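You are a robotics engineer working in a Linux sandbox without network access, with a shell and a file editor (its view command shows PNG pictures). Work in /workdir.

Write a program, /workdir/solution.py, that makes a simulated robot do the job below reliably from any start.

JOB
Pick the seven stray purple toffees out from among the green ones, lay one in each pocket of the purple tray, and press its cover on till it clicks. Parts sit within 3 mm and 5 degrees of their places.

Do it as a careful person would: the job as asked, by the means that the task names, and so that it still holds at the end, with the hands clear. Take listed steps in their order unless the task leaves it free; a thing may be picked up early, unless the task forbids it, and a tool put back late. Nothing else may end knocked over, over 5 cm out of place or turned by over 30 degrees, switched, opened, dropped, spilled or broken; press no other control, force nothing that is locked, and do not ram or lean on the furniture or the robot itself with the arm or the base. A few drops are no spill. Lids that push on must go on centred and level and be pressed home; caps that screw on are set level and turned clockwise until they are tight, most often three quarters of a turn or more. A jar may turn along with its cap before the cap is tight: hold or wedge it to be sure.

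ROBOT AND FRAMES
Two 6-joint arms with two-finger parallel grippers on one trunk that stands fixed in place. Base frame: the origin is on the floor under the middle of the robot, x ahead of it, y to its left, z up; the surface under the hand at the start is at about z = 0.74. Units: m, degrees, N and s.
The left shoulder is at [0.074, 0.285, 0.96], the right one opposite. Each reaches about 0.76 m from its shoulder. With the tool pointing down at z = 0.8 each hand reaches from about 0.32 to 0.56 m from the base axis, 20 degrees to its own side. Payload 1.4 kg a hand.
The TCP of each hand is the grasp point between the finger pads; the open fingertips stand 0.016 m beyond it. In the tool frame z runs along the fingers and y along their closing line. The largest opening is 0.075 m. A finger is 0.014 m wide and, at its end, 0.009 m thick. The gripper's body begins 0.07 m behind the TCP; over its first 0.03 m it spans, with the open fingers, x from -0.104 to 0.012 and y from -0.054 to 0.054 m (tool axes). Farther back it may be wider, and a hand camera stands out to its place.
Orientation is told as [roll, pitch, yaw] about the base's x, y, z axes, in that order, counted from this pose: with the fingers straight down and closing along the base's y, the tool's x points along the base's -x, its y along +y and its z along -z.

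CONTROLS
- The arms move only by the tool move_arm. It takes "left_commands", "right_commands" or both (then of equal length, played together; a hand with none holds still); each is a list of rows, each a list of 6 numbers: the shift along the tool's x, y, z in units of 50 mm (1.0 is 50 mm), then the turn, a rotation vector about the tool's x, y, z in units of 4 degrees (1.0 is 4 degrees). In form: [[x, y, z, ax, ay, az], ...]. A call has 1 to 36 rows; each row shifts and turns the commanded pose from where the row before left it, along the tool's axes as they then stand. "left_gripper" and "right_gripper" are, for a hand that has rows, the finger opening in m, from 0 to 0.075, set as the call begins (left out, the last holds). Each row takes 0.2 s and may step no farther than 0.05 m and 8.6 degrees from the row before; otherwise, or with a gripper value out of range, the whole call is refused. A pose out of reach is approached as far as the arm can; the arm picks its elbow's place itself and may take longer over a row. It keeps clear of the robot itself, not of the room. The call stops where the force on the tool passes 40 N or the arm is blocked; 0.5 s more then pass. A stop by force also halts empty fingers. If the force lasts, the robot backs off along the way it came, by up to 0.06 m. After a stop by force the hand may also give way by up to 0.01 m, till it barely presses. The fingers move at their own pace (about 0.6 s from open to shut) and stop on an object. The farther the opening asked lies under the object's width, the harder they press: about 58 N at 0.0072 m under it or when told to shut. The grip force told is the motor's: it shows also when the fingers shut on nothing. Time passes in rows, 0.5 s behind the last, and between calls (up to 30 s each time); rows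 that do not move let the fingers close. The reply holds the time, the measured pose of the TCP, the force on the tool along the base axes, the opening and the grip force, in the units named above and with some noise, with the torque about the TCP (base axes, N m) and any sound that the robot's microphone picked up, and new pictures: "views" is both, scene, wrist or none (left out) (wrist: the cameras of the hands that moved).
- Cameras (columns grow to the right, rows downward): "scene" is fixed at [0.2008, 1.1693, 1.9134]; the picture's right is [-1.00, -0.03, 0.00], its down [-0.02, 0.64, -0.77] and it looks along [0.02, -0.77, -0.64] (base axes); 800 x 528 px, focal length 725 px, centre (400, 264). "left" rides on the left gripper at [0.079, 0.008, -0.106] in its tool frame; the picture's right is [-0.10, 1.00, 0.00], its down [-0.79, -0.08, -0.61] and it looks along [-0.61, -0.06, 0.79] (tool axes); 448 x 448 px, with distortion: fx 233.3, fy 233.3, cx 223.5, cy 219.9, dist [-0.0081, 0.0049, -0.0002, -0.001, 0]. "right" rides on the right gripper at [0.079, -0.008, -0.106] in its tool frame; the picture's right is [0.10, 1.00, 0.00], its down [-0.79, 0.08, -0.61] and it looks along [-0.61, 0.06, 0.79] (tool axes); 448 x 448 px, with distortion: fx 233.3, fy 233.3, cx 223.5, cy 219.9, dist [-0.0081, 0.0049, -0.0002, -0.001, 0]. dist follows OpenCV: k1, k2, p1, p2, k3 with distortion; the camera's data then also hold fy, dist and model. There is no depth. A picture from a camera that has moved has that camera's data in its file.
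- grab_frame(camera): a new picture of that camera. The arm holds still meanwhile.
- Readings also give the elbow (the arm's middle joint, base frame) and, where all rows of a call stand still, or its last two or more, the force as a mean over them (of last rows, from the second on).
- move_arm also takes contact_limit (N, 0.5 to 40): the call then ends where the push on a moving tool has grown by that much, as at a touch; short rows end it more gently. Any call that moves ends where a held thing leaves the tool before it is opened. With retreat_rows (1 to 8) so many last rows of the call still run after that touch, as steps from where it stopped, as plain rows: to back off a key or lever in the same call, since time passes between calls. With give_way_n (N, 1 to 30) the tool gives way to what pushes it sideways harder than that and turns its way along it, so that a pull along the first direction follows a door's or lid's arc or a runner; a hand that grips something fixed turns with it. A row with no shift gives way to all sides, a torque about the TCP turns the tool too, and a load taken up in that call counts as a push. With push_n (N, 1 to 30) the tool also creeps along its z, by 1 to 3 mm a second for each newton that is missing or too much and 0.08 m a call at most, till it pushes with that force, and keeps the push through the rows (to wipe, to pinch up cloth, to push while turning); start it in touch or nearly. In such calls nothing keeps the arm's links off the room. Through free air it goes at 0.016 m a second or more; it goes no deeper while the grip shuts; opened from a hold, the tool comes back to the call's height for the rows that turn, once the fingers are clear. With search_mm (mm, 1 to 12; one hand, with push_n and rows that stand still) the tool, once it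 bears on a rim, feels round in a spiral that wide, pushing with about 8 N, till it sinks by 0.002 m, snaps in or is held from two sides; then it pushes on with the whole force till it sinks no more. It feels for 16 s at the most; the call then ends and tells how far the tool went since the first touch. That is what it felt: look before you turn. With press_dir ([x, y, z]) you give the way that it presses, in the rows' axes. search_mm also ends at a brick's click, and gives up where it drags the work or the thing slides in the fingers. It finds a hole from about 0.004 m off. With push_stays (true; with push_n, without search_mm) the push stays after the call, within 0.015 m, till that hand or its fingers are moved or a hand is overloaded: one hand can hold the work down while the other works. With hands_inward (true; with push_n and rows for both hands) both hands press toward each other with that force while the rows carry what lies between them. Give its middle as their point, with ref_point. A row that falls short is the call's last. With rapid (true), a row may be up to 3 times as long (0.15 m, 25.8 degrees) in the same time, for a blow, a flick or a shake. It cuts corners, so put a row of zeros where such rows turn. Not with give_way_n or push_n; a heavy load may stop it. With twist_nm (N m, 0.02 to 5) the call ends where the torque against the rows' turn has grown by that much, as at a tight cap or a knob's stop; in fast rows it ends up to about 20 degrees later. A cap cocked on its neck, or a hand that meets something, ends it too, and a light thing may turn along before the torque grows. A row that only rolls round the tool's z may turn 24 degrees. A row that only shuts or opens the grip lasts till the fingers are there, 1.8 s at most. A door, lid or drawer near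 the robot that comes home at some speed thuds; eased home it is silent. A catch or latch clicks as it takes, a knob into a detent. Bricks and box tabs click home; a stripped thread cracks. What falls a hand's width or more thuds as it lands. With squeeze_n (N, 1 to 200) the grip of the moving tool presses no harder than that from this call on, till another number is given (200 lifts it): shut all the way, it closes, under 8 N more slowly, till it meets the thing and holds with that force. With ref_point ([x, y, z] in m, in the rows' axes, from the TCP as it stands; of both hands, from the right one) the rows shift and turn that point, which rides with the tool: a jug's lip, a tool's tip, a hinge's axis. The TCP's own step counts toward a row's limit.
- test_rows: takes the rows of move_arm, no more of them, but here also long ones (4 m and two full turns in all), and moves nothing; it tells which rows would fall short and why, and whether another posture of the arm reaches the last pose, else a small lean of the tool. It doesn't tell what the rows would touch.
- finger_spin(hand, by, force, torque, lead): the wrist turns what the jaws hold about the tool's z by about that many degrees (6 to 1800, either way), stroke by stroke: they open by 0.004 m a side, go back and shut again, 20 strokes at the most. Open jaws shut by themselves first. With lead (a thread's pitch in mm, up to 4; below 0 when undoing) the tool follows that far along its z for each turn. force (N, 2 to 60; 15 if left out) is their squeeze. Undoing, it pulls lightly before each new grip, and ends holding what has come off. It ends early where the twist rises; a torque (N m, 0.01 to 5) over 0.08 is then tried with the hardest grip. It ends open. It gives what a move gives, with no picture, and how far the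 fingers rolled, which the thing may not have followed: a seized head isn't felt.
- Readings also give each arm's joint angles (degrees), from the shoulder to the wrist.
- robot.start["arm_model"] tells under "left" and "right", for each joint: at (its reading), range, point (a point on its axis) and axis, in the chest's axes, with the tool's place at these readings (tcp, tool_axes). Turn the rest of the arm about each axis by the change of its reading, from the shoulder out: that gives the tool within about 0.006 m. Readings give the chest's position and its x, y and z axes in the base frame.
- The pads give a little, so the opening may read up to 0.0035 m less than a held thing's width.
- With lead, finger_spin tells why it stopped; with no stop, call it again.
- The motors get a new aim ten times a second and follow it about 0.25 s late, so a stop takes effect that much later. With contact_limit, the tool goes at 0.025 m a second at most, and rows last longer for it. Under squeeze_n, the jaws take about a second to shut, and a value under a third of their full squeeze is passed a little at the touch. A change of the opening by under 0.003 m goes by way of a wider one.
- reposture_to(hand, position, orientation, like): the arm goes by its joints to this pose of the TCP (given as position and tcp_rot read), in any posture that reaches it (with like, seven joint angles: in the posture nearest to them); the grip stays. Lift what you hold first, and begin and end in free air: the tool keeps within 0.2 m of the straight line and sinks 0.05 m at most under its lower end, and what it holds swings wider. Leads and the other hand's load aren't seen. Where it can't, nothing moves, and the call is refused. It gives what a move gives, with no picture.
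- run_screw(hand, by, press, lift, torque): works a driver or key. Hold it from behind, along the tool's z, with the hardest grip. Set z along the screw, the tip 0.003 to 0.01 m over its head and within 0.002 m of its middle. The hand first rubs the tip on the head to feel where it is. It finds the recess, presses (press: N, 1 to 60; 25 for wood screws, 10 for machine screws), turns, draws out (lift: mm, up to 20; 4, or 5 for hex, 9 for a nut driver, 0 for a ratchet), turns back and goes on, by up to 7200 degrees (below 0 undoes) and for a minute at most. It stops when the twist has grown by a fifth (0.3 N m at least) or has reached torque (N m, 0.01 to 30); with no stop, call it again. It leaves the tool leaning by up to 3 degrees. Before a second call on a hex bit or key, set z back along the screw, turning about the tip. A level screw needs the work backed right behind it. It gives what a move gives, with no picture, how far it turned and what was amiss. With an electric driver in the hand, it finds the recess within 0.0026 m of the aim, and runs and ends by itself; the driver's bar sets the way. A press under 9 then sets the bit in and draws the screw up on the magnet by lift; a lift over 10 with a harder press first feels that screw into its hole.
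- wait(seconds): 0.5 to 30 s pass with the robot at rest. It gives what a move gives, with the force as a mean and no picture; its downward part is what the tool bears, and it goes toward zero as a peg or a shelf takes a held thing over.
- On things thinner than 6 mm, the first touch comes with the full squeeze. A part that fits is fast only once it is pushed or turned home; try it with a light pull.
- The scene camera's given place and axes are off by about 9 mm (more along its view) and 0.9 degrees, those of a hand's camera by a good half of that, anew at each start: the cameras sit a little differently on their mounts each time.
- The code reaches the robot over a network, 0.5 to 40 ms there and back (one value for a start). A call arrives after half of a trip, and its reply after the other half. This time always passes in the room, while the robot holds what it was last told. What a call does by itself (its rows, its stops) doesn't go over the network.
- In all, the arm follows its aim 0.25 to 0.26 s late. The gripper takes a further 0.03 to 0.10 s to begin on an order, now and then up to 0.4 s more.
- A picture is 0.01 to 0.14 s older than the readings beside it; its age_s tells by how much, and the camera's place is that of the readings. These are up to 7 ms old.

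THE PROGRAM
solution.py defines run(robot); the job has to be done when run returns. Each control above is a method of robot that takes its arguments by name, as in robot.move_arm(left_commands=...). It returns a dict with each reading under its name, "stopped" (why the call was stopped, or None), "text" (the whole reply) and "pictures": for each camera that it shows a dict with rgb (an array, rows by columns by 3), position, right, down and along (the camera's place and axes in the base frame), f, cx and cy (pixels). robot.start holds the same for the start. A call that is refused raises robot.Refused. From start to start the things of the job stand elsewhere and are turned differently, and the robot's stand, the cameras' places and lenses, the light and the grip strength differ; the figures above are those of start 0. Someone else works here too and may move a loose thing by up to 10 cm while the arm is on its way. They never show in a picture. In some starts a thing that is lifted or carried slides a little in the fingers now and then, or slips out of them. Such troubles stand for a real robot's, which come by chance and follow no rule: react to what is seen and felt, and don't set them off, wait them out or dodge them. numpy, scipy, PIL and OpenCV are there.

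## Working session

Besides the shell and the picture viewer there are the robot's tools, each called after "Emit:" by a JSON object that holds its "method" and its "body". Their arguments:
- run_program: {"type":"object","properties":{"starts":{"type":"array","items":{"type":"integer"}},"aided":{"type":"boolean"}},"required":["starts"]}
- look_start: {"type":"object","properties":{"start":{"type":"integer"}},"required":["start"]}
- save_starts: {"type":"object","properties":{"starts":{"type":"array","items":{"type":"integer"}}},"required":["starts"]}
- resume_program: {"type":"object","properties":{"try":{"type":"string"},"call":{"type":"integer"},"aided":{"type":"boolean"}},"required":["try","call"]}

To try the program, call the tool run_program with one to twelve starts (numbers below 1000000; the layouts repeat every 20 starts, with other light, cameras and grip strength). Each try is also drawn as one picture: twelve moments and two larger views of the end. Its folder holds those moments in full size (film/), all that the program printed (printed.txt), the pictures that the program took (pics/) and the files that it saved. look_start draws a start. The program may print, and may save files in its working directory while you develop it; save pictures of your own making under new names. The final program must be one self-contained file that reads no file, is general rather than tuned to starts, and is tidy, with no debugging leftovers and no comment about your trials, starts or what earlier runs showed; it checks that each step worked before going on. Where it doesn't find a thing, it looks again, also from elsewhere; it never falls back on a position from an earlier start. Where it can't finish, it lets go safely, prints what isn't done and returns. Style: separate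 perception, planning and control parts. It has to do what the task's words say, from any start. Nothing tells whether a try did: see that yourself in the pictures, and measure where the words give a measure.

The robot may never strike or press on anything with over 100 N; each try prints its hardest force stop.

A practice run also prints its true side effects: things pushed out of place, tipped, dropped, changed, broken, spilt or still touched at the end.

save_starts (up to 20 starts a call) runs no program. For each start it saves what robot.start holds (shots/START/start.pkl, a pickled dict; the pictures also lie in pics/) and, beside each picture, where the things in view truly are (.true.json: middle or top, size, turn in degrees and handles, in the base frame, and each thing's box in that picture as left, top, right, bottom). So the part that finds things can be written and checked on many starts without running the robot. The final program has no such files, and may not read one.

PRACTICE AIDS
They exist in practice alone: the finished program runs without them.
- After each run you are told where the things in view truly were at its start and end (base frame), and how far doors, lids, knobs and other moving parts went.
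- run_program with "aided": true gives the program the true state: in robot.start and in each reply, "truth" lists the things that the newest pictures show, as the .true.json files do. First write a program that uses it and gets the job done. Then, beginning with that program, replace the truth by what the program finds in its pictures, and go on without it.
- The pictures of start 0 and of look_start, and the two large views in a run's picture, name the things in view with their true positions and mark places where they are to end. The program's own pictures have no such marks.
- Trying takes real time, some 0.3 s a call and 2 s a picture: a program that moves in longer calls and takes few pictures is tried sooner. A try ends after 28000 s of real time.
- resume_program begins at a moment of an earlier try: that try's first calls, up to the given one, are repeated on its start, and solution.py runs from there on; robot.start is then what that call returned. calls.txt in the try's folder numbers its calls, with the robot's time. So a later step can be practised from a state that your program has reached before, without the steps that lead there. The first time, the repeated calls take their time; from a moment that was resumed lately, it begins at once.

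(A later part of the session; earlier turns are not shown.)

```bash
cd /workdir && ls dev && wc -l dev/p1.py dev/p2.py dev/p3.py && cat dev/final.sh dev/mk.sh
```

```text
__pycache__
an10.py
an11.py
an12.py
an13.py
an14.py
an15.py
an16.py
an17.py
an18.py
an19.py
an20.py
an21.py
an22.py
an23.py
an24.py
an25.py
an26.py
an27.py
an28.py
an29.py
an3.py
an30.py
an31.py
an32.py
an33.py
an34.py
an35.py
an36.py
an37.py
an38.py
an40.py
an41.py
an42.py
an43.py
an44.py
an45.py
an50.py
an51.py
an52.py
an53.py
an6.py
an9.py
base.py
core.py
e1.py
e10.py
e11.py
e12.py
e13.py
e14.py
e15.py
e2.py
e3.py
e30.py
e31.py
e4.py
e40.py
e5.py
e6.py
e7.py
e8.py
e9.py
e_cov.py
e_cov2.py
e_cov3.py
e_cov4.py
e_fin.py
e_fin1.py
e_fin2.py
e_pin.py
e_sync.py
e_wall.py
ed.py
ends.py
final.sh
final_v1.py
final_v2.py
fit0.py
grips.py
harness.py
kin.py
lint.py
mk.sh
mk40.py
mkexp.py
mont.py
off.py
ov.sh
p1.py
p1_old.py
p1_v1.py
p1_v10.py
p1_v2.py
p1_v3.py
p1_v4.py
p1_v5.py
p1_v6.py
p1_v7.py
p1_v8.py
p1_v9.py
p2.py
p2_old.py
p2_v1.py
p2_v10.py
p2_v2.py
p2_v3.py
p2_v4.py
p2_v5.py
p2_v6.py
p2_v7.py
p2_v8.py
p2_v9.py
p3.py
p3_v1.py
p3_v10.py
p3_v2.py
p3_v3.py
p3_v4.py
p3_v5.py
p3_v6.py
p3_v7.py
p3_v8.py
p3_v9.py
plan20.py
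plot.py
reach.py
rect.py
replay.py
resume.txt
show.py
sim20.py
sol.py
tips.py
tr.sh
   850 dev/p1.py
   549 dev/p2.py
   729 dev/p3.py
  2128 total
#!/bin/bash
cd /workdir; cat dev/p1.py dev/p2.py dev/p3.py | grep -vE '^\s*dbg(_map)?\(' > solution.py; python3 -m py_compile solution.py
#!/bin/bash
cd /workdir; cat dev/p1.py dev/p2.py ${1:-dev/p3.py} dev/harness.py > solution.py; cp solution.py dev/sol.py; python3 -m py_compile solution.py
```

```bash
cd /workdir && cat dev/p3.py
```

```text
# ------------------------------------------------------------------- the job

def within(x, y, z, turn):
    """A test for steer: the tool is no farther off than this along and about its own axes."""
    return lambda off: (np.abs(off[:3, 3]) < (x, y, z)).all() and np.linalg.norm(rotvec(off[:3, :3])) < turn


def check(condition, what):
    if not condition:
        raise Setback(what)


def need(found, what):
    check(found is not None, what)
    return found


class Job:
    """The steps of the job, each checked before the next."""

    LEFT_ENTRY = tool_pose((0.32, 0.15, 0.95), -30 * DEG, 10 * DEG)
    PARKED = {"left": tool_pose((0.28, 0.40, 0.98), 0), "right": tool_pose((0.32, -0.38, 0.95), 0)}
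    TRAY_LOOKOUTS = [(0.28, -0.33), (0.3, -0.15), (0.43, -0.33), (0.3, -0.5), (0.43, -0.5)]

    def __init__(self, robot):
        self.left, self.right = Hand(robot, "left"), Hand(robot, "right")
        self.active = self.left
        self.tray = None
        self.empty = set()      # the numbers of the pockets that were seen to be empty
        self.seated = {}        # the poses of the toffees in the pockets, in the tray's frame, by their numbers
        self.wrapper = Wrapper()
        self.bins = {}          # the bin's pose as each hand saw it last
        self.tray_drawn, self.bin_drawn = 0.0, False
        self.loose = []         # the other purple toffees; their poses, like the next ones, are in the bin's frame
        self.tried = []         # a toffee's pose for each turn that it has had
        self.failed = []        # the poses of the tool in which grips failed

    # The hands

    def work_with(self, hand):
        """Get the other hand out of the way and this one ready."""
        if hand is not self.active:
            if self.active is self.left and self.left.pose()[2, 3] < 0.93:
                self.left.swing(self.LEFT_ENTRY, look=False)
            self.active.swing(self.PARKED[self.active.side], look=False)
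            self.active = hand
            if hand is self.left:
                hand.swing(self.LEFT_ENTRY, look=False)
        if not hand.eye.calibrated:
            self.calibrate(hand)
        return hand

    def calibrate(self, hand):
        """Find the fingertips against the bare table until two pictures agree."""
        inwards = 1 if hand is self.right else -1
        mounts = []
        for y, yaw, lean in ((0.2, 0, 20), (0.25, 10, 25), (0.15, 20, 20), (0.3, -15, 15), (0.1, 25, 25), (0.2, 35, 30),
                             (0.35, 0, 10), (0.3, -30, 20)):
            hand.swing(tool_pose((0.44, -inwards * y, 0.94), inwards * yaw * DEG, lean * DEG), opening=FULL_OPENING)
            mount = find_fingertips(hand.eye.view, hand.eye.mount, hand.read("width"))
            dbg('mount', None if mount is None else mount[:3, 3] / MM)
            if mount is None:
                continue
            for earlier in mounts:
                if np.linalg.norm(gap(earlier, mount)[:3]) < 1.2 * MM:
                    hand.eye.mount, hand.eye.calibrated = moved(earlier, gap(earlier, mount) / 2), True
                    return
            mounts.append(mount)
        raise Setback(f"the {hand.side} fingertips don't show clearly")

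    def check_hold(self, hand):
        """Make sure that the load is still there, and note how it sits in the fingers now."""
        check(hand.holds(), "the load slipped out")
        if hand.past_plate(hand.pose()) > -5 * MM:
            load, guess = hand.load, hand.pose() @ inverse(hand.load.tool)
            if load.first_print is None:
                thing = follow_held_cover(hand.eye, guess)
            else:
                thing = follow_held_toffee(hand.eye, guess, load.first_print)
            load.tool = inverse(need(thing, "the load has shifted")) @ hand.pose()

    def release(self, hand):
        hand.grip(hand.read("width") + 6.5 * MM, look=False)
        hand.load = None
        hand.rise(LIFT, look=False)

    def set_down(self, hand, tool):
        """Lower the load from above this pose of the tool until it lies, and let go."""
        hand.go(shifted(tool, z=20 * MM), look=False)
        hand.nudge(gap(hand.pose(), shifted(tool, z=-1 * MM)), step=0.008, look=False)
        self.release(hand)

    def recover(self):
        """Put back what is held, and get the hand up out of the way."""
        hand = self.active
        if hand.holds() and hand.load is not None:
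            taken_at = hand.as_believed(hand.load.taken_at)
            if apart(hand.pose(), taken_at) > 12 * MM:
                hand.rise(max(taken_at[2, 3] + LIFT - hand.pose()[2, 3], 0), look=False)
                hand.swing(shifted(taken_at, z=COVER_LIFT if hand.load.first_print is None else LIFT), look=False)
            self.set_down(hand, taken_at)
        elif hand.holds():
            self.release(hand)
        hand.load = None
        if hand.pose()[2, 3] < 0.82:
            hand.rise(0.835 - hand.pose()[2, 3], look=False)

    # Looking

    def look_at(self, hand, target, distance, **options):
        """Take a picture of the target; False if there is no pose for it."""
        tool = viewpoint(self.work_with(hand), np.asarray(target), distance, **options)
        if tool is not None:
            hand.swing(tool, opening=None if hand.load else 4 * MM)
        return tool is not None

    def lookouts(self, near):
        """Spots all over the table, nearest first. They end at the tray, since a wall may stand close to its right."""
        spots = product((0.27, 0.42), self.tray[1, 3] + np.array([0, 0.15, 0.3, 0.45]))
        return sorted(spots, key=lambda spot: np.linalg.norm(spot - near))

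    def locate_tray(self):
        spots = self.TRAY_LOOKOUTS if self.tray is None else [self.tray[:2, 3]] + self.lookouts(self.tray[:2, 3])[:3]
        for x, y in spots:
            if self.look_at(self.right, (x, y, TABLE_Z), 0.3, leans=(-15, -5, 5, 15, 25)):
                tray = find_tray(self.right.eye, (x, y), 0.2)
                if tray is not None:
                    self.tray = tray
                    return
        raise Setback("the tray is not to be seen")

    def follow_tray(self):
        """Bring the tray's pose up to date by the newest picture, which may be a close one."""
        self.tray = need(follow_tray(self.right.eye, self.tray, close=True), "the tray has moved")

    def follow_seated(self, number):
        """Bring a seated toffee's pose up to date by the newest picture; False if it doesn't show."""
        toffee = follow_seated_toffee(self.right.eye, self.wrapper, self.tray @ self.seated.get(number, SEATS[number]))
        if toffee is not None:
            self.seated[number] = inverse(self.tray) @ toffee
            dbg('OFFSET', number, self.off_centre(number) / [MM, MM, DEG])
        return toffee is not None

    def judge_pocket(self, number):
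        """Note what the newest picture shows in the pocket; False if that is unclear."""
        if is_bare(self.right.eye, self.tray @ SEATS[number]):
            self.empty.add(number)
            self.seated.pop(number, None)
            return True
        self.empty.discard(number)
        return self.follow_seated(number)

    def is_seated(self, toffee):
        return any(coincide(self.right.eye.seen_at_height(toffee, other[2, 3]), other, 12 * MM, 20 * DEG)
                   for other in (self.tray @ seated for seated in self.seated.values()))

    def inspect_tray(self):
        """Look into every pocket, from elsewhere too if one is unclear. Returns the toffees loose on the tray."""
        if self.tray is None:
            self.locate_tray()
        unclear = list(range(len(SEATS)))
        for attempt, leans in enumerate(((-15, -10, -5, 0, 10), (-20, -15, -5, 5), (-5, 5, 15), (10, 20, 0))):
            target = self.tray @ SEATS[unclear[attempt % len(unclear)]] if len(unclear) < len(SEATS) else self.tray
            check(self.look_at(self.right, target[:3, 3], 0.245, leans=leans, rise=0.4), "the tray is out of reach")
            tray = follow_tray(self.right.eye, self.tray)
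            if tray is None:
                self.locate_tray()
                continue
            self.tray = tray
            unclear = [number for number in unclear if not self.judge_pocket(number)]
            dbg('POCKETS', sorted(self.empty), sorted(self.seated), unclear)
            if not unclear:
                break
        self.seated = {number: toffee for number, toffee in self.seated.items() if number not in unclear}
        found = find_toffees(self.right.eye, self.wrapper, self.tray[:3, 3], 0.13, TABLE_Z + DECK_H + 4 * MM)
        return [toffee for toffee in found if not self.is_seated(toffee)]

    def pockets(self):
        """The empty pockets as (cost, pose). Those nearest the plate come first, since fewer grips suit them."""
        poses = sorted((self.tray @ SEATS[number] for number in self.empty), key=lambda pocket: pocket[0, 3])
        return [(80 * (pocket[0, 3] - poses[0][0, 3]), pocket) for pocket in poses]

    def note_toffees(self, found):
        for toffee in found:
            toffee = inverse(self.bins[self.right]) @ toffee
            self.loose = [other for other in self.loose if apart(other, toffee) > 25 * MM] + [toffee]

    def locate_bin(self):
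        """Search for the bin, beginning where it was last seen or else beside the tray."""
        likely = self.bins.get(self.right, shifted(self.tray, 0.06, 0.32))[:2, 3]
        for x, y in [likely - (0, 0.04)] + self.lookouts(likely):
            if self.look_at(self.right, (x, y, LYING_Z), 0.3, rise=0.25):
                guess = flat_pose(x, y + 0.04, TABLE_Z, -90 * DEG)
                found = find_bin(self.right.eye, guess, 0.15, 40 * DEG, three_walls_show)
                if found is not None:
                    self.bins[self.right] = found
                    return
        raise Setback("the bin is not to be seen")

    def bin_for(self, hand):
        return self.bins.get(hand, self.bins[self.right])

    def follow_bin(self, hand, reach=50 * MM):
        """Bring the bin's pose up to date by the hand's newest picture; False if too little of it shows."""
        found = find_bin(hand.eye, self.bin_for(hand), reach, 8 * DEG)
        if found is not None:
            self.bins[hand] = found
        return found is not None

    def survey(self, on_tray):
        """Look into the bin, then farther round, until as many loose toffees are known as there are pockets to fill."""
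        def look_over(centre, reach):
            self.note_toffees(toffee for toffee in find_toffees(self.right.eye, self.wrapper, centre, reach)
                              if beyond(self.tray, TRAY_HALF, toffee[:3, 3]) > 0)

        self.locate_bin()
        self.loose = []
        self.note_toffees(on_tray)
        middle = self.bins[self.right][:3, 3]
        in_bin = [transform(self.bins[self.right], (x, y, 0))[:2] for x, y in ((-0.07, 0), (0.08, 0.04), (0.08, -0.05))]
        between = (middle[:2] + self.tray[:2, 3]) / 2
        look_over(middle, 0.25)
        for x, y in in_bin + self.lookouts(between):
            if len(self.loose) + len(self.seated) >= len(SEATS):
                break
            if self.look_at(self.right, (x, y, LYING_Z), 0.28, rise=0.33):
                look_over(np.array([x, y]), 0.22)
        check(self.loose, "no more purple toffees are to be seen")

    def examine(self, hand, toffee):
        """A close look at a loose toffee and the room round it."""
        check(self.look_at(hand, (self.bin_for(hand) @ toffee)[:3, 3], 0.2, rise=0.36), "a toffee is out of reach")
        if beyond(np.eye(4), BIN_HALF, toffee[:3, 3]) < 0.06:
            self.follow_bin(hand)
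        toffee = self.bin_for(hand) @ toffee
        found = find_toffees(hand.eye, self.wrapper, toffee[:3, 3], 45 * MM, toffee[2, 3])
        check(found, "a toffee is gone")
        toffee = flattened(min(found, key=lambda other: apart(other, toffee)))
        self.wrapper.learn(hand.eye, toffee)
        return Surroundings(hand.eye, self.bin_for(hand), self.tray, toffee[:3, 3], 0.11, toffee)

    def failed_near(self, toffee):
        return [tool for tool in self.failed if apart(tool, toffee) < 40 * MM]

    def plan(self, hand, toffee, places, most, **options):
        """Examine the toffee and plan its move, shunning the grips that failed; None if it costs too much."""
        def failures(grip):
            return sum(np.linalg.norm(gap(seen.toffee @ grip.entry, tool)[3:]) < 7 * DEG for tool in failed)

        seen = self.examine(hand, toffee)
        failed = [seen.bin @ tool for tool in self.failed_near(toffee)]
        grips = [grip._replace(cost=grip.cost + 5 * failures(grip))
                 for grip in ranked_grips(seen.toffee, seen, (5 + 2 * len(failed)) * MM)]
        move = plan_move(hand, seen.toffee, grips, places, **options)
        dbg('plan', hand.side, len(grips), most, None if move is None else f"cost {move.cost:.1f} grip {move.grip.cost:.1f} w {move.grip.opening} lean {np.arcsin(-move.grip.tool[2, 0]) / DEG:.0f} tilt {rotvec(move.grip.tool[:3, :3].T @ move.grip.entry[:3, :3])[0] / DEG:.0f} wall {seen.from_walls(finger_points(seen.toffee @ move.grip.entry, move.grip.opening)) / MM:.1f} nb {seen.from_toffees(finger_points(seen.toffee @ move.grip.entry, move.grip.opening)) / MM:.1f}")
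        return None if move is None or move.cost > most + 4 * len(failed) else move

    # Making room under the plate

    def draw_tray(self, draw):
        hand, hook = self.right, inverse(self.tray) @ draw.tool

        def aim(height):
            self.follow_tray()
            return shifted(self.tray @ hook, z=height)

        hand.swing(shifted(draw.tool, z=50 * MM), opening=2 * MM)
        hand.go(aim(15 * MM), step=0.015)
        check(hand.steer(lambda: aim(0), within(4 * MM, 4 * MM, 1.5 * MM, 3 * DEG)),
              "the fingers don't get into a pocket")
        hand.draw(draw.shift, HOOK_SLACK)
        hand.rise(LIFT, look=False)
        self.tray = shifted(self.tray, *draw.shift)

    def draw_tray_out(self):
        """While empty pockets lie so near the plate that the camera can't see into them, draw the tray forward."""
        for _ in range(3):
            before, pockets = self.tray, [pocket for _, pocket in self.pockets()]
            room = pockets[0][0, 3] - PLATE_X if pockets else np.inf
            wanted = max(min(70 * MM - room, LONGEST_TRAY_DRAW - self.tray_drawn), 46 * MM - room)
            needed = room < 57 * MM and wanted > 6 * MM
            draw = needed and plan_tray_draw(self.right, before, pockets, self.locate_cover(), wanted)
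            dbg('tray draw', room / MM, draw and draw.shift / MM)
            if not draw:
                return
            self.draw_tray(draw)
            self.inspect_tray()
            self.tray_drawn += apart(before, self.tray)

    def draw_bin_out(self):
        """If toffees lie so near the plate that no hand can grip them, draw the bin forward."""
        toffees = [self.bins[self.right] @ toffee for toffee in self.loose
< truncated lines 295-428 >
...d, move)
            self.deliver(self.put_in_pocket)
            self.note_success()
        return bool(move)

    def bring_nearer(self, hand, toffee, most):
        """Lay the toffee on a clear place where the right hand can grip it well; False if the hand can't."""
        def has_room(tool):
            return (seen.room(finger_points(tool, RELEASE_OPENING)) > -1 * MM
                    and seen.clears_stand(body_points(tool, RELEASE_OPENING)))

        if not can_grip(hand, self.bin_for(hand) @ toffee):
            return False
        seen = self.look_into_bin(hand)
        places = clear_places(seen, self.right, self.bins[self.right], self.pockets())
        dbg('places', [(round(c), (p[:2, 3] / MM).round().astype(int).tolist(), round(yaw_of(p) / DEG)) for c, p in places])
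        places = [(cost + 8 * len(self.failed_near(place)), seen.bin @ place) for cost, place in places]
        move = places and self.plan(hand, toffee, places, 2 * most, has_room=has_room)
        if not move:
            return False
        self.pick(hand, move)
        self.lay_in_bin(hand, inverse(seen.bin) @ move.place)
        self.note_success()
        return True

    def lay_in_bin(self, hand, place):
        """Lay the held toffee on the place, after a look at it past the toffee."""
        above = shifted(self.bins[hand] @ place @ hand.load.tool, z=LIFT + 4 * MM)
        away = flattened(above @ pose(FINGERS_DOWN))[:2, 0]
        lookouts = [shifted(above, *away * way * MM, up * MM) for way, up in ((55, 5), (40, 25), (25, 50))]
        lookouts = [tool for tool in lookouts if hand.reaches(tool, RELEASE_OPENING) and hand.past_plate(tool) > 0]
        hand.swing(lookouts[0] if lookouts else above)
        self.check_hold(hand)
        check(self.follow_bin(hand, 30 * MM), "the bin has moved")
        place = self.bins[hand] @ place
        if lookouts:
            place = roomiest_place_near(place, Surroundings(hand.eye, self.bins[hand], self.tray, place[:3, 3], 0.07))
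            hand.go(shifted(place @ hand.load.tool, z=LIFT), look=False)
        self.set_down(hand, place @ hand.load.tool)
        self.loose.append(inverse(self.bins[hand]) @ place)

    def slide(self, hand, draw):
        """Press the fingertips on a thing and draw it along."""
        hand.go(shifted(draw.tool, z=12 * MM), look=False)
        hand.nudge(gap(hand.pose(), shifted(draw.tool, z=-4.5 * MM)), step=0.005, look=False)
        hand.draw(draw.shift)
        hand.rise(LIFT, look=False)

    def slide_free(self, hand, toffee, anyhow):
        """Draw the toffee to where it is better to grip, with the fingertips on its back; False if the hand can't."""
        if not presses_on(hand, self.bin_for(hand) @ toffee):
            return False
        seen, hands = self.examine(hand, toffee), (self.right, self.left)
        draw = plan_slide(hand, seen, hands, np.inf if anyhow else grip_cost(seen.toffee, seen, hands))
        dbg('slide', hand.side, draw and draw.shift / MM)
        if draw is None:
            return False
        hand.swing(shifted(draw.tool, z=LIFT), opening=SLIDING_OPENING)
        found = follow_toffee(hand.eye, self.wrapper, seen.toffee)
        check(found is not None or hand.past_plate(hand.pose()) < 0, "a toffee is gone")
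        found = seen.toffee if found is None else flattened(found)
        self.slide(hand, draw._replace(tool=found @ inverse(seen.toffee) @ draw.tool))
        self.loose.append(inverse(seen.bin) @ shifted(found, *draw.shift))
        return True

    def turns_had(self, toffee):
        return sum(apart(toffee, other) < 35 * MM for other in self.tried)

    def move_on(self, toffee):
        """Take the toffee one step towards a pocket. One that is hard to grip waits until the easy ones are gone."""
        def grips(most):
            direct = [partial(self.fill_pocket, toffee, most)]
            by_stages = [partial(self.bring_nearer, hand, toffee, most) for hand in (self.left, self.right)]
            return direct + by_stages if turn % 2 else by_stages + direct

        turn = self.turns_had(toffee)
        self.tried.append(toffee)
        slides = [partial(self.slide_free, hand, toffee, turn % 3 == 0) for hand in (self.right, self.left)]
        if turn > 0:
            steps = slides + grips(60) if turn % 3 == 0 else grips(24) + slides + grips(60)
            check(any(step() for step in steps), "there is no way to grip a toffee")
        elif not self.fill_pocket(toffee, 16):
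            self.loose.append(toffee)

    def fill_tray(self):
        """Bring loose toffees to the tray until a look shows one in every pocket."""
        for _ in range(4):
            on_tray = self.inspect_tray()
            if len(self.seated) == len(SEATS):
                return
            if not on_tray:
                self.draw_tray_out()
            self.survey(on_tray)
            self.draw_bin_out()
            for _ in range(20):
                if self.loose and self.empty:
                    self.loose.sort(key=lambda toffee: (self.turns_had(toffee), self.right.arm.distance(
                        (self.bins[self.right] @ toffee)[:3, 3])))
                    dbg('NEXT', (self.bins[self.right] @ self.loose[0])[:3, 3] / MM, yaw_of(self.bins[self.right] @ self.loose[0]) / DEG, self.turns_had(self.loose[0]))
                    self.move_on(self.loose.pop(0))
        raise Setback("the tray doesn't get full")

    def off_centre(self, number):
        """A seated toffee's shift across and along its pocket, and its turn."""
        off = inverse(SEATS[number]) @ self.seated[number]
        return np.r_[off[:2, 3], wrap(yaw_of(off), np.pi)]

    def askew(self, shift, turn):
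        return [number for number in self.seated
                if np.linalg.norm(self.off_centre(number)[:2]) > shift or abs(self.off_centre(number)[2]) > turn]

    def centre_toffee(self, number, pinch):
        """Pinch a seated toffee lightly and shift it to the middle of its pocket."""
        hand = self.right
        seat = max(both_ways(SEATS[number]), key=lambda way: way[:3, 0] @ self.seated[number][:3, 0])

        def toffee():
            self.follow_tray()
            check(self.follow_seated(number), "a toffee is gone")
            return self.tray @ self.seated[number]

        def astride(height):
            """The fingers on both sides of the toffee, a little towards the pocket's middle to spare its neighbours."""
            there = toffee()
            across = np.clip(-0.4 * (inverse(seat) @ self.seated[number])[0, 3], -1 * MM, 1 * MM)
            return shifted(there @ pose(pos=(across, 0, 0)) @ pinch, z=height)

        def centred(height):
            hold = inverse(toffee()) @ hand.pose()
            hold[2, 3] = pinch[2, 3] + height
            return self.tray @ seat @ hold

        dbg('CENTRE', number, np.arcsin(-pinch[2, 0]) / DEG, pinch[:3, 3] / MM)
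        hand.swing(shifted(self.tray @ self.seated[number] @ pinch, z=45 * MM), opening=PINCH_OPENING)
        hand.go(astride(14 * MM), step=0.015)
        hand.steer(partial(astride, 8 * MM), within(3 * MM, 1 * MM, 2 * MM, 2 * DEG), tries=5)
        for height in np.array([0, -1.5, -3]) * MM:
            hand.steer(partial(astride, height), within(3 * MM, 1.5 * MM, 0.8 * MM, 2 * DEG), tries=5)
            hand.grip(25 * MM, rest=6, squeeze_n=3)
            firm = hand.read("width") > FIRM_PINCH
            dbg('PINCH', height / MM, hand.read("width") / MM)
            if firm:
                hand.steer(partial(centred, height), within(0.7 * MM, 0.9 * MM, 3 * MM, 2 * DEG), tries=6)
            hand.grip(PINCH_OPENING, rest=4)
            if firm:
                break
        toffee()
        hand.rise(LIFT, look=False)

    def centre_toffees(self):
        """Centre the toffees round by round, each time with another pinch and a little less strictly."""
        for turn, shift in enumerate(np.array([1.8, 2, 2.2, 2.4, 2.5, 2.6, 2.6, 2.6]) * MM):
            self.fill_tray()
            askew = self.askew(shift, 3.5 * DEG)
            if not askew:
                return
            for number in askew:
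                pinches = plan_pinches(self.right, self.tray @ self.seated[number])[:3]
                if pinches:
                    self.centre_toffee(number, pinches[turn % len(pinches)])
        self.fill_tray()

    # The cover

    def search_cover(self):
        """Look for the cover beyond the tray, then on the tray, then farther round."""
        tray_x, tray_y = self.tray[:2, 3]
        for x, y in ((0.52, tray_y), (tray_x, tray_y), (0.4, tray_y), (0.52, tray_y + 0.17), (0.6, tray_y),
                     (0.35, tray_y + 0.25)):
            if self.look_at(self.right, (x, y, TABLE_Z + HANDLE_H), 0.24, rise=0.33):
                cover = find_cover(self.right.eye, (x, y), 0.2)
                if cover is not None:
                    return flattened(cover)
        return None

    def locate_cover(self):
        return need(self.search_cover(), "the cover is not to be seen")

    def grip_cover(self, cover, grip):
        hand = self.right

        def above(height):
            """With the fingers down at the handle, too little of the cover may show to follow it."""
            nonlocal cover
            found = follow_cover(hand.eye, cover)
            check(found is not None or height == 0, "the cover has moved")
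            cover = cover if found is None else found
            return shifted(flattened(cover) @ grip.tool, z=height)

        hand.swing(shifted(cover @ grip.tool, z=38 * MM), opening=grip.opening)
        check(hand.steer(lambda: above(27 * MM), within(4 * MM, 3 * MM, 5 * MM, 2.5 * DEG)), "the hand won't settle")
        hand.nudge(gap(hand.pose(), flattened(cover) @ grip.tool), step=0.01)
        hand.steer(lambda: above(0), within(2 * MM, 2 * MM, 2 * MM, 1.5 * DEG), tries=4)
        hand.grip(0, rest=6, squeeze_n=45)
        check(hand.holds(), "the grip missed the handle")
        above(0)
        hand.load = Load(inverse(cover) @ hand.pose(), hand.reading())

    def bring_cover_nearer(self, cover):
        hand = self.right
        move = need(plan_cover_relay(hand, cover, self.tray, self.bins[hand]), "the cover is out of reach")
        dbg('cover relay', gap(cover, move.place) / ([MM] * 3 + [DEG] * 3), move.grip.opening, np.arcsin(-move.grip.tool[2, 0]) / DEG)
        self.grip_cover(cover, move.grip)
        tool = move.place @ inverse(cover) @ hand.pose()
        hand.rise(10 * MM, look=False)
        check(hand.holds(), "the load slipped out")
        self.set_down(hand, tool)

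    def take_cover(self):
        """Grip the cover across its handle and lift it, after bringing it nearer if need be."""
        for _ in range(4):
            cover = self.locate_cover()
            grip = min(closing_grips(self.right, cover, self.tray), key=lambda grip: grip.cost, default=None)
            if grip is not None:
                self.grip_cover(cover, grip)
                self.right.rise(COVER_LIFT)
                return self.check_hold(self.right)
            self.bring_cover_nearer(cover)
        raise Setback("the cover is out of reach")

    def press_cover_on(self):
        """Line the cover up over the tray, and push it down in small steps until it clicks."""
        hand, homes = self.right, [(0, shifted(self.tray, z=COVER_HOME_H))]
        home = need(best_place(hand, hand.load.tool, homes, 30 * MM), "the tray is out of reach")
        place = inverse(self.tray) @ home

        def lined_up(height, tolerance, _):
            off = self.misfit(place, COVER_RIM)
            return np.abs(off[:, :2]).max() < tolerance and np.abs(off[:, 2] - height).max() < 3 * MM

        hand.swing(shifted(home @ hand.load.tool, z=55 * MM))
        hand.go(self.aim_at_tray(place, 26 * MM))
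        for height, tolerance in np.array([(16, 1.2), (11, 1.2), (11, 1.6)]) * MM:
            hand.steer(partial(self.aim_at_tray, place, height), partial(lined_up, height, tolerance), tries=4)
        hand.sounds.clear()
        hand.nudge(gap(hand.pose(), shifted(self.tray @ place @ hand.load.tool, z=2 * MM)), step=0.004)
        pushes = 0
        while not any("snap" in sound or "click" in sound for sound in hand.sounds):
            check(pushes < 9, "the cover didn't click")
            self.aim_at_tray(place, 0)
            dbg('off', self.misfit(place, COVER_RIM).ravel() / MM)
            highest = self.misfit(place, COVER_RIM)[:, 2].max()
            check(pushes < 2 or highest < 7 * MM, "the cover has caught on the tray's edge")
            hand.nudge((0, 0, -4 * MM, 0, 0, 0))
            pushes += 1
        hand.nudge((0, 0, -4 * MM, 0, 0, 0), look=False)
        hand.rise(-1 * MM, look=False)
        self.release(hand)

    def sees_cover_on(self):
        """Look at the tray, from elsewhere too if the cover doesn't show on it at once."""
        self.look_at(self.right, self.tray[:3, 3], 0.27, leans=(-10, 0, 10))
        tray = follow_tray(self.right.eye, self.tray)
        if cover_sits_on(self.right.eye, self.tray if tray is None else tray):
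            return True
        with suppress(Setback):
            self.locate_tray()
        return cover_sits_on(self.right.eye, self.tray)

    def close_tray(self):
        self.take_cover()
        self.deliver(self.press_cover_on)
        if not self.sees_cover_on():
            cover = self.search_cover()
            check(cover is None or apart(cover, self.tray) < 20 * MM, "the cover has come off")
            print("The cover has clicked, but no picture shows clearly that it still sits on the tray.")

    # The whole job

    def persist(self, step, tries):
        """Do the step, and after a setback begin it anew, so many times while no further pocket gets filled.

        A fit that breaks down on a poor picture counts as a setback too.
        """
        left, most_seated = tries, len(self.seated)
        while left > 0:
            try:
                step()
                return True
            except (Setback, ValueError) as setback:
                print("Trying again:", setback)
                with suppress(Setback):
                    self.recover()
            left = tries if len(self.seated) > most_seated else left - 1
            most_seated = max(most_seated, len(self.seated))
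        return False

    def run(self):
        full = (self.persist(self.fill_tray, 10)
                and (self.persist(self.centre_toffees, 3) or self.persist(self.fill_tray, 4)))
        if not full:
            print("Not done:", len(SEATS) - len(self.seated), "pockets lack a toffee, and the cover is off.")
        elif not self.persist(self.close_tray, 6):
            print("Not done: the cover is not pressed on.")
        elif self.askew(3 * MM, 5 * DEG):
            print("Not done: the cover is on, but", len(self.askew(3 * MM, 5 * DEG)), "toffees may lie off centre.")
        else:
            print("Done.")


def run(robot):
    Job(robot).run()
```

```bash
cd /workdir && for i in 1 2 3; do cp dev/p$i.py dev/p${i}_v11.py; done; sed -n 288,432p dev/p3.py
```

```text
            self.draw_tray(draw)
            self.inspect_tray()
            self.tray_drawn += apart(before, self.tray)

    def draw_bin_out(self):
        """If toffees lie so near the plate that no hand can grip them, draw the bin forward."""
        toffees = [self.bins[self.right] @ toffee for toffee in self.loose
                   if beyond(np.eye(4), BIN_HALF, toffee[:3, 3]) < 0]
        hidden = [toffee[0, 3] for toffee in toffees if toffee[0, 3] < PLATE_X + 65 * MM
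                  and not any(can_grip(hand, shifted(toffee, x=-4 * MM)) for hand in (self.right, self.left))]
        if self.bin_drawn or not hidden:
            return
        cover, wanted = self.locate_cover(), min(PLATE_X + 70 * MM - min(hidden), LONGEST_BIN_DRAW)
        for hand in (self.right, self.left):
            if plan_bin_draw(hand, self.bin_for(hand), cover, wanted) is not None:
                self.look_into_bin(hand)
                draw = need(plan_bin_draw(hand, self.bins[hand], cover, wanted), "the bin has moved")
                dbg('bin draw', hand.side, draw.shift / MM)
                hand.swing(shifted(draw.tool, z=50 * MM), opening=2 * MM, look=False)
                hand.go(shifted(draw.tool, z=10 * MM), step=0.01, look=False)
                hand.nudge(gap(hand.pose(), draw.tool), step=0.005, look=False)
                self.bin_drawn = True
                hand.draw(draw.shift, HOOK_SLACK)
                hand.rise(50 * MM, look=False)
                self.bins = {hand: shifted(seen, *draw.shift) for hand, seen in self.bins.items()}
                return

    def look_into_bin(self, hand):
        """What the hand sees in the whole bin."""
        middle = transform(self.bin_for(hand), (0.02, 0, LYING_Z - TABLE_Z))
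        check(self.look_at(hand, middle, 0.27, rise=0.42) and self.follow_bin(hand, 90 * MM), "the bin has moved")
        return Surroundings(hand.eye, self.bins[hand], self.tray, middle, 0.17)

    # Toffees

    def pick(self, hand, move):
        """Take the toffee and lift it."""
        def aim(tool, height):
            nonlocal toffee
            toffee = flattened(need(follow_toffee(hand.eye, self.wrapper, toffee), "a toffee is gone"))
            return shifted(toffee @ tool, z=height)

        def reach_down(tool):
            if not hand.steer(lambda: aim(tool, 0), within(4 * MM, 2 * slack, 2 * MM, 4 * DEG), tries=3):
                check(gap(toffee @ tool, hand.pose())[2] < 3.5 * MM, "the fingers met something")

        toffee, grip = move.thing, move.grip
        self.failed.append(inverse(self.bin_for(hand)) @ toffee @ grip.entry)
        slack = (grip.opening - 2 * TOFFEE_HALF[0]) / 4
        lined_up = within(3 * MM, min(slack, 1.8 * MM), 3 * MM, 2.5 * DEG)
        hand.swing(shifted(toffee @ grip.entry, z=LIFT), opening=grip.opening)
        hand.go(aim(grip.entry, 25 * MM), step=0.015)
        check(hand.steer(lambda: aim(grip.entry, 19 * MM), lined_up), "the hand won't settle")
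        hand.steer(lambda: aim(grip.entry, 9 * MM), lined_up, tries=3)
        reach_down(grip.entry)
        if grip.entry is not grip.tool:
            halfway = moved(grip.entry, gap(grip.entry, grip.tool) / 2)
            hand.steer(lambda: aim(halfway, 0), lined_up, tries=2)
            hand.grip(34.5 * MM, rest=1, look=False)
            hand.nudge(gap(hand.pose(), toffee @ grip.tool), step=0.004)
            reach_down(grip.tool)
        hand.grip(0, rest=6, squeeze_n=20)
        check(hand.holds() and abs(hand.read("width") - 2 * TOFFEE_HALF[0]) < 3.5 * MM, "the grip missed")
        toffee = need(follow_toffee(hand.eye, self.wrapper, toffee), "the grip missed")
        hand.load = Load(inverse(toffee) @ hand.pose(), hand.reading(), wrapper_print(hand.eye, toffee))
        self.wrapper.learn(hand.eye, toffee)
        dbg('grip', hand.load.tool[:3, 3] / MM, 'planned', grip.tool[:3, 3] / MM)
        hand.rise(LIFT + 4 * MM)
        self.check_hold(hand)
        toffee = measure_held_toffee(hand.eye, hand.pose() @ inverse(hand.load.tool))
        hand.load.tool, hand.load.first_print = inverse(toffee) @ hand.pose(), wrapper_print(hand.eye, toffee)

    def note_success(self):
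        """The last grip has got its toffee to where it was to go."""
        spot = self.failed.pop()
        self.tried = [other for other in self.tried if apart(other, spot) > 40 * MM]

    def aim_at_tray(self, place, height):
        """The right hand's pose that has its load this high above a place on the tray, by the newest picture."""
        self.check_hold(self.right)
        self.follow_tray()
        return shifted(self.tray @ place @ self.right.load.tool, z=height)

    def misfit(self, place, points):
        """How far these points of the right hand's load are from where they belong on the tray."""
        load = self.right.pose() @ inverse(self.right.load.tool)
        return transform(inverse(self.tray @ place) @ load, points) - points

    def deliver(self, step):
        """Do a step that takes the load to the tray; while the load is still held, look for the tray and try again."""
        for _ in range(2):
            try:
                return step()
            except Setback as setback:
                check(self.right.holds(), str(setback))
                print("Trying again:", setback)
                self.right.rise(max(0.835 - self.right.pose()[2, 3], 0), look=False)
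                self.locate_tray()
        return step()

    def put_in_pocket(self):
        """Hold the toffee level over a pocket with the fingertips just clear of the deck, and let go."""
        hand, load = self.right, self.right.load
        pocket = need(best_place(hand, load.tool, self.pockets(), RELEASE_OPENING), "no empty pocket is within reach")
        place = inverse(self.tray) @ pocket
        number = min(self.empty, key=lambda number: apart(SEATS[number], place))

        def aim(extra=0.0):
            tool = self.aim_at_tray(place, 0)
            lowest = finger_points(tool, 2 * TOFFEE_HALF[0])[:, 2].min()
            return shifted(tool, z=max(TABLE_Z + DECK_H + 2 * MM - lowest, 2 * MM) + extra)

        def lined_up(tolerance):
            def test(off):
                misfit = self.misfit(place, np.array([(0, 0, 0), (0, TOFFEE_HALF[1], 0)]))
                turned = np.abs(misfit[1] - misfit[0]).max() / TOFFEE_HALF[1]
                return np.abs(misfit[0, :2]).max() < tolerance and turned < 1.5 * DEG and abs(off[2, 3]) < 2 * tolerance
            return test

        stage = shifted(pocket @ load.tool, z=60 * MM)
        hand.swing(shifted(stage, x=max(25 * MM - hand.past_plate(stage), 0)))
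        hand.go(aim(18 * MM), step=0.015)
        hand.steer(lambda: aim(8 * MM), lined_up(2 * MM), tries=3)
        check(hand.steer(aim, lined_up(1 * MM), tries=5) or hand.steer(aim, lined_up(1.6 * MM), tries=5),
              "the hand won't settle over the pocket")
        dbg('misfit', self.misfit(place, np.zeros(3)) / MM, 'way', yaw_of(place) / DEG, 'lean', np.arcsin(-load.tool[2, 0]) / DEG, 'tips', (finger_points(hand.pose(), 0.031)[:, 2].min() - 0.754) / MM)
        hand.grip(hand.read("width") + 6 * MM)
        hand.load = None
        self.empty.remove(number)
        self.follow_tray()
        dbg('RELEASED', number)
        landed = self.follow_seated(number)
        hand.rise(LIFT, look=False)
        check(landed, "a toffee doesn't show in its pocket")

    def fill_pocket(self, toffee, most):
        """Take the toffee to an empty pocket with the right hand; False if every way costs more than most."""
        hand = self.right
        move = can_grip(hand, self.bins[hand] @ toffee) and self.plan(hand, toffee, self.pockets(), most)
        if move:
            self.pick(hand, move)
            self.deliver(self.put_in_pocket)
            self.note_success()
        return bool(move)
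```

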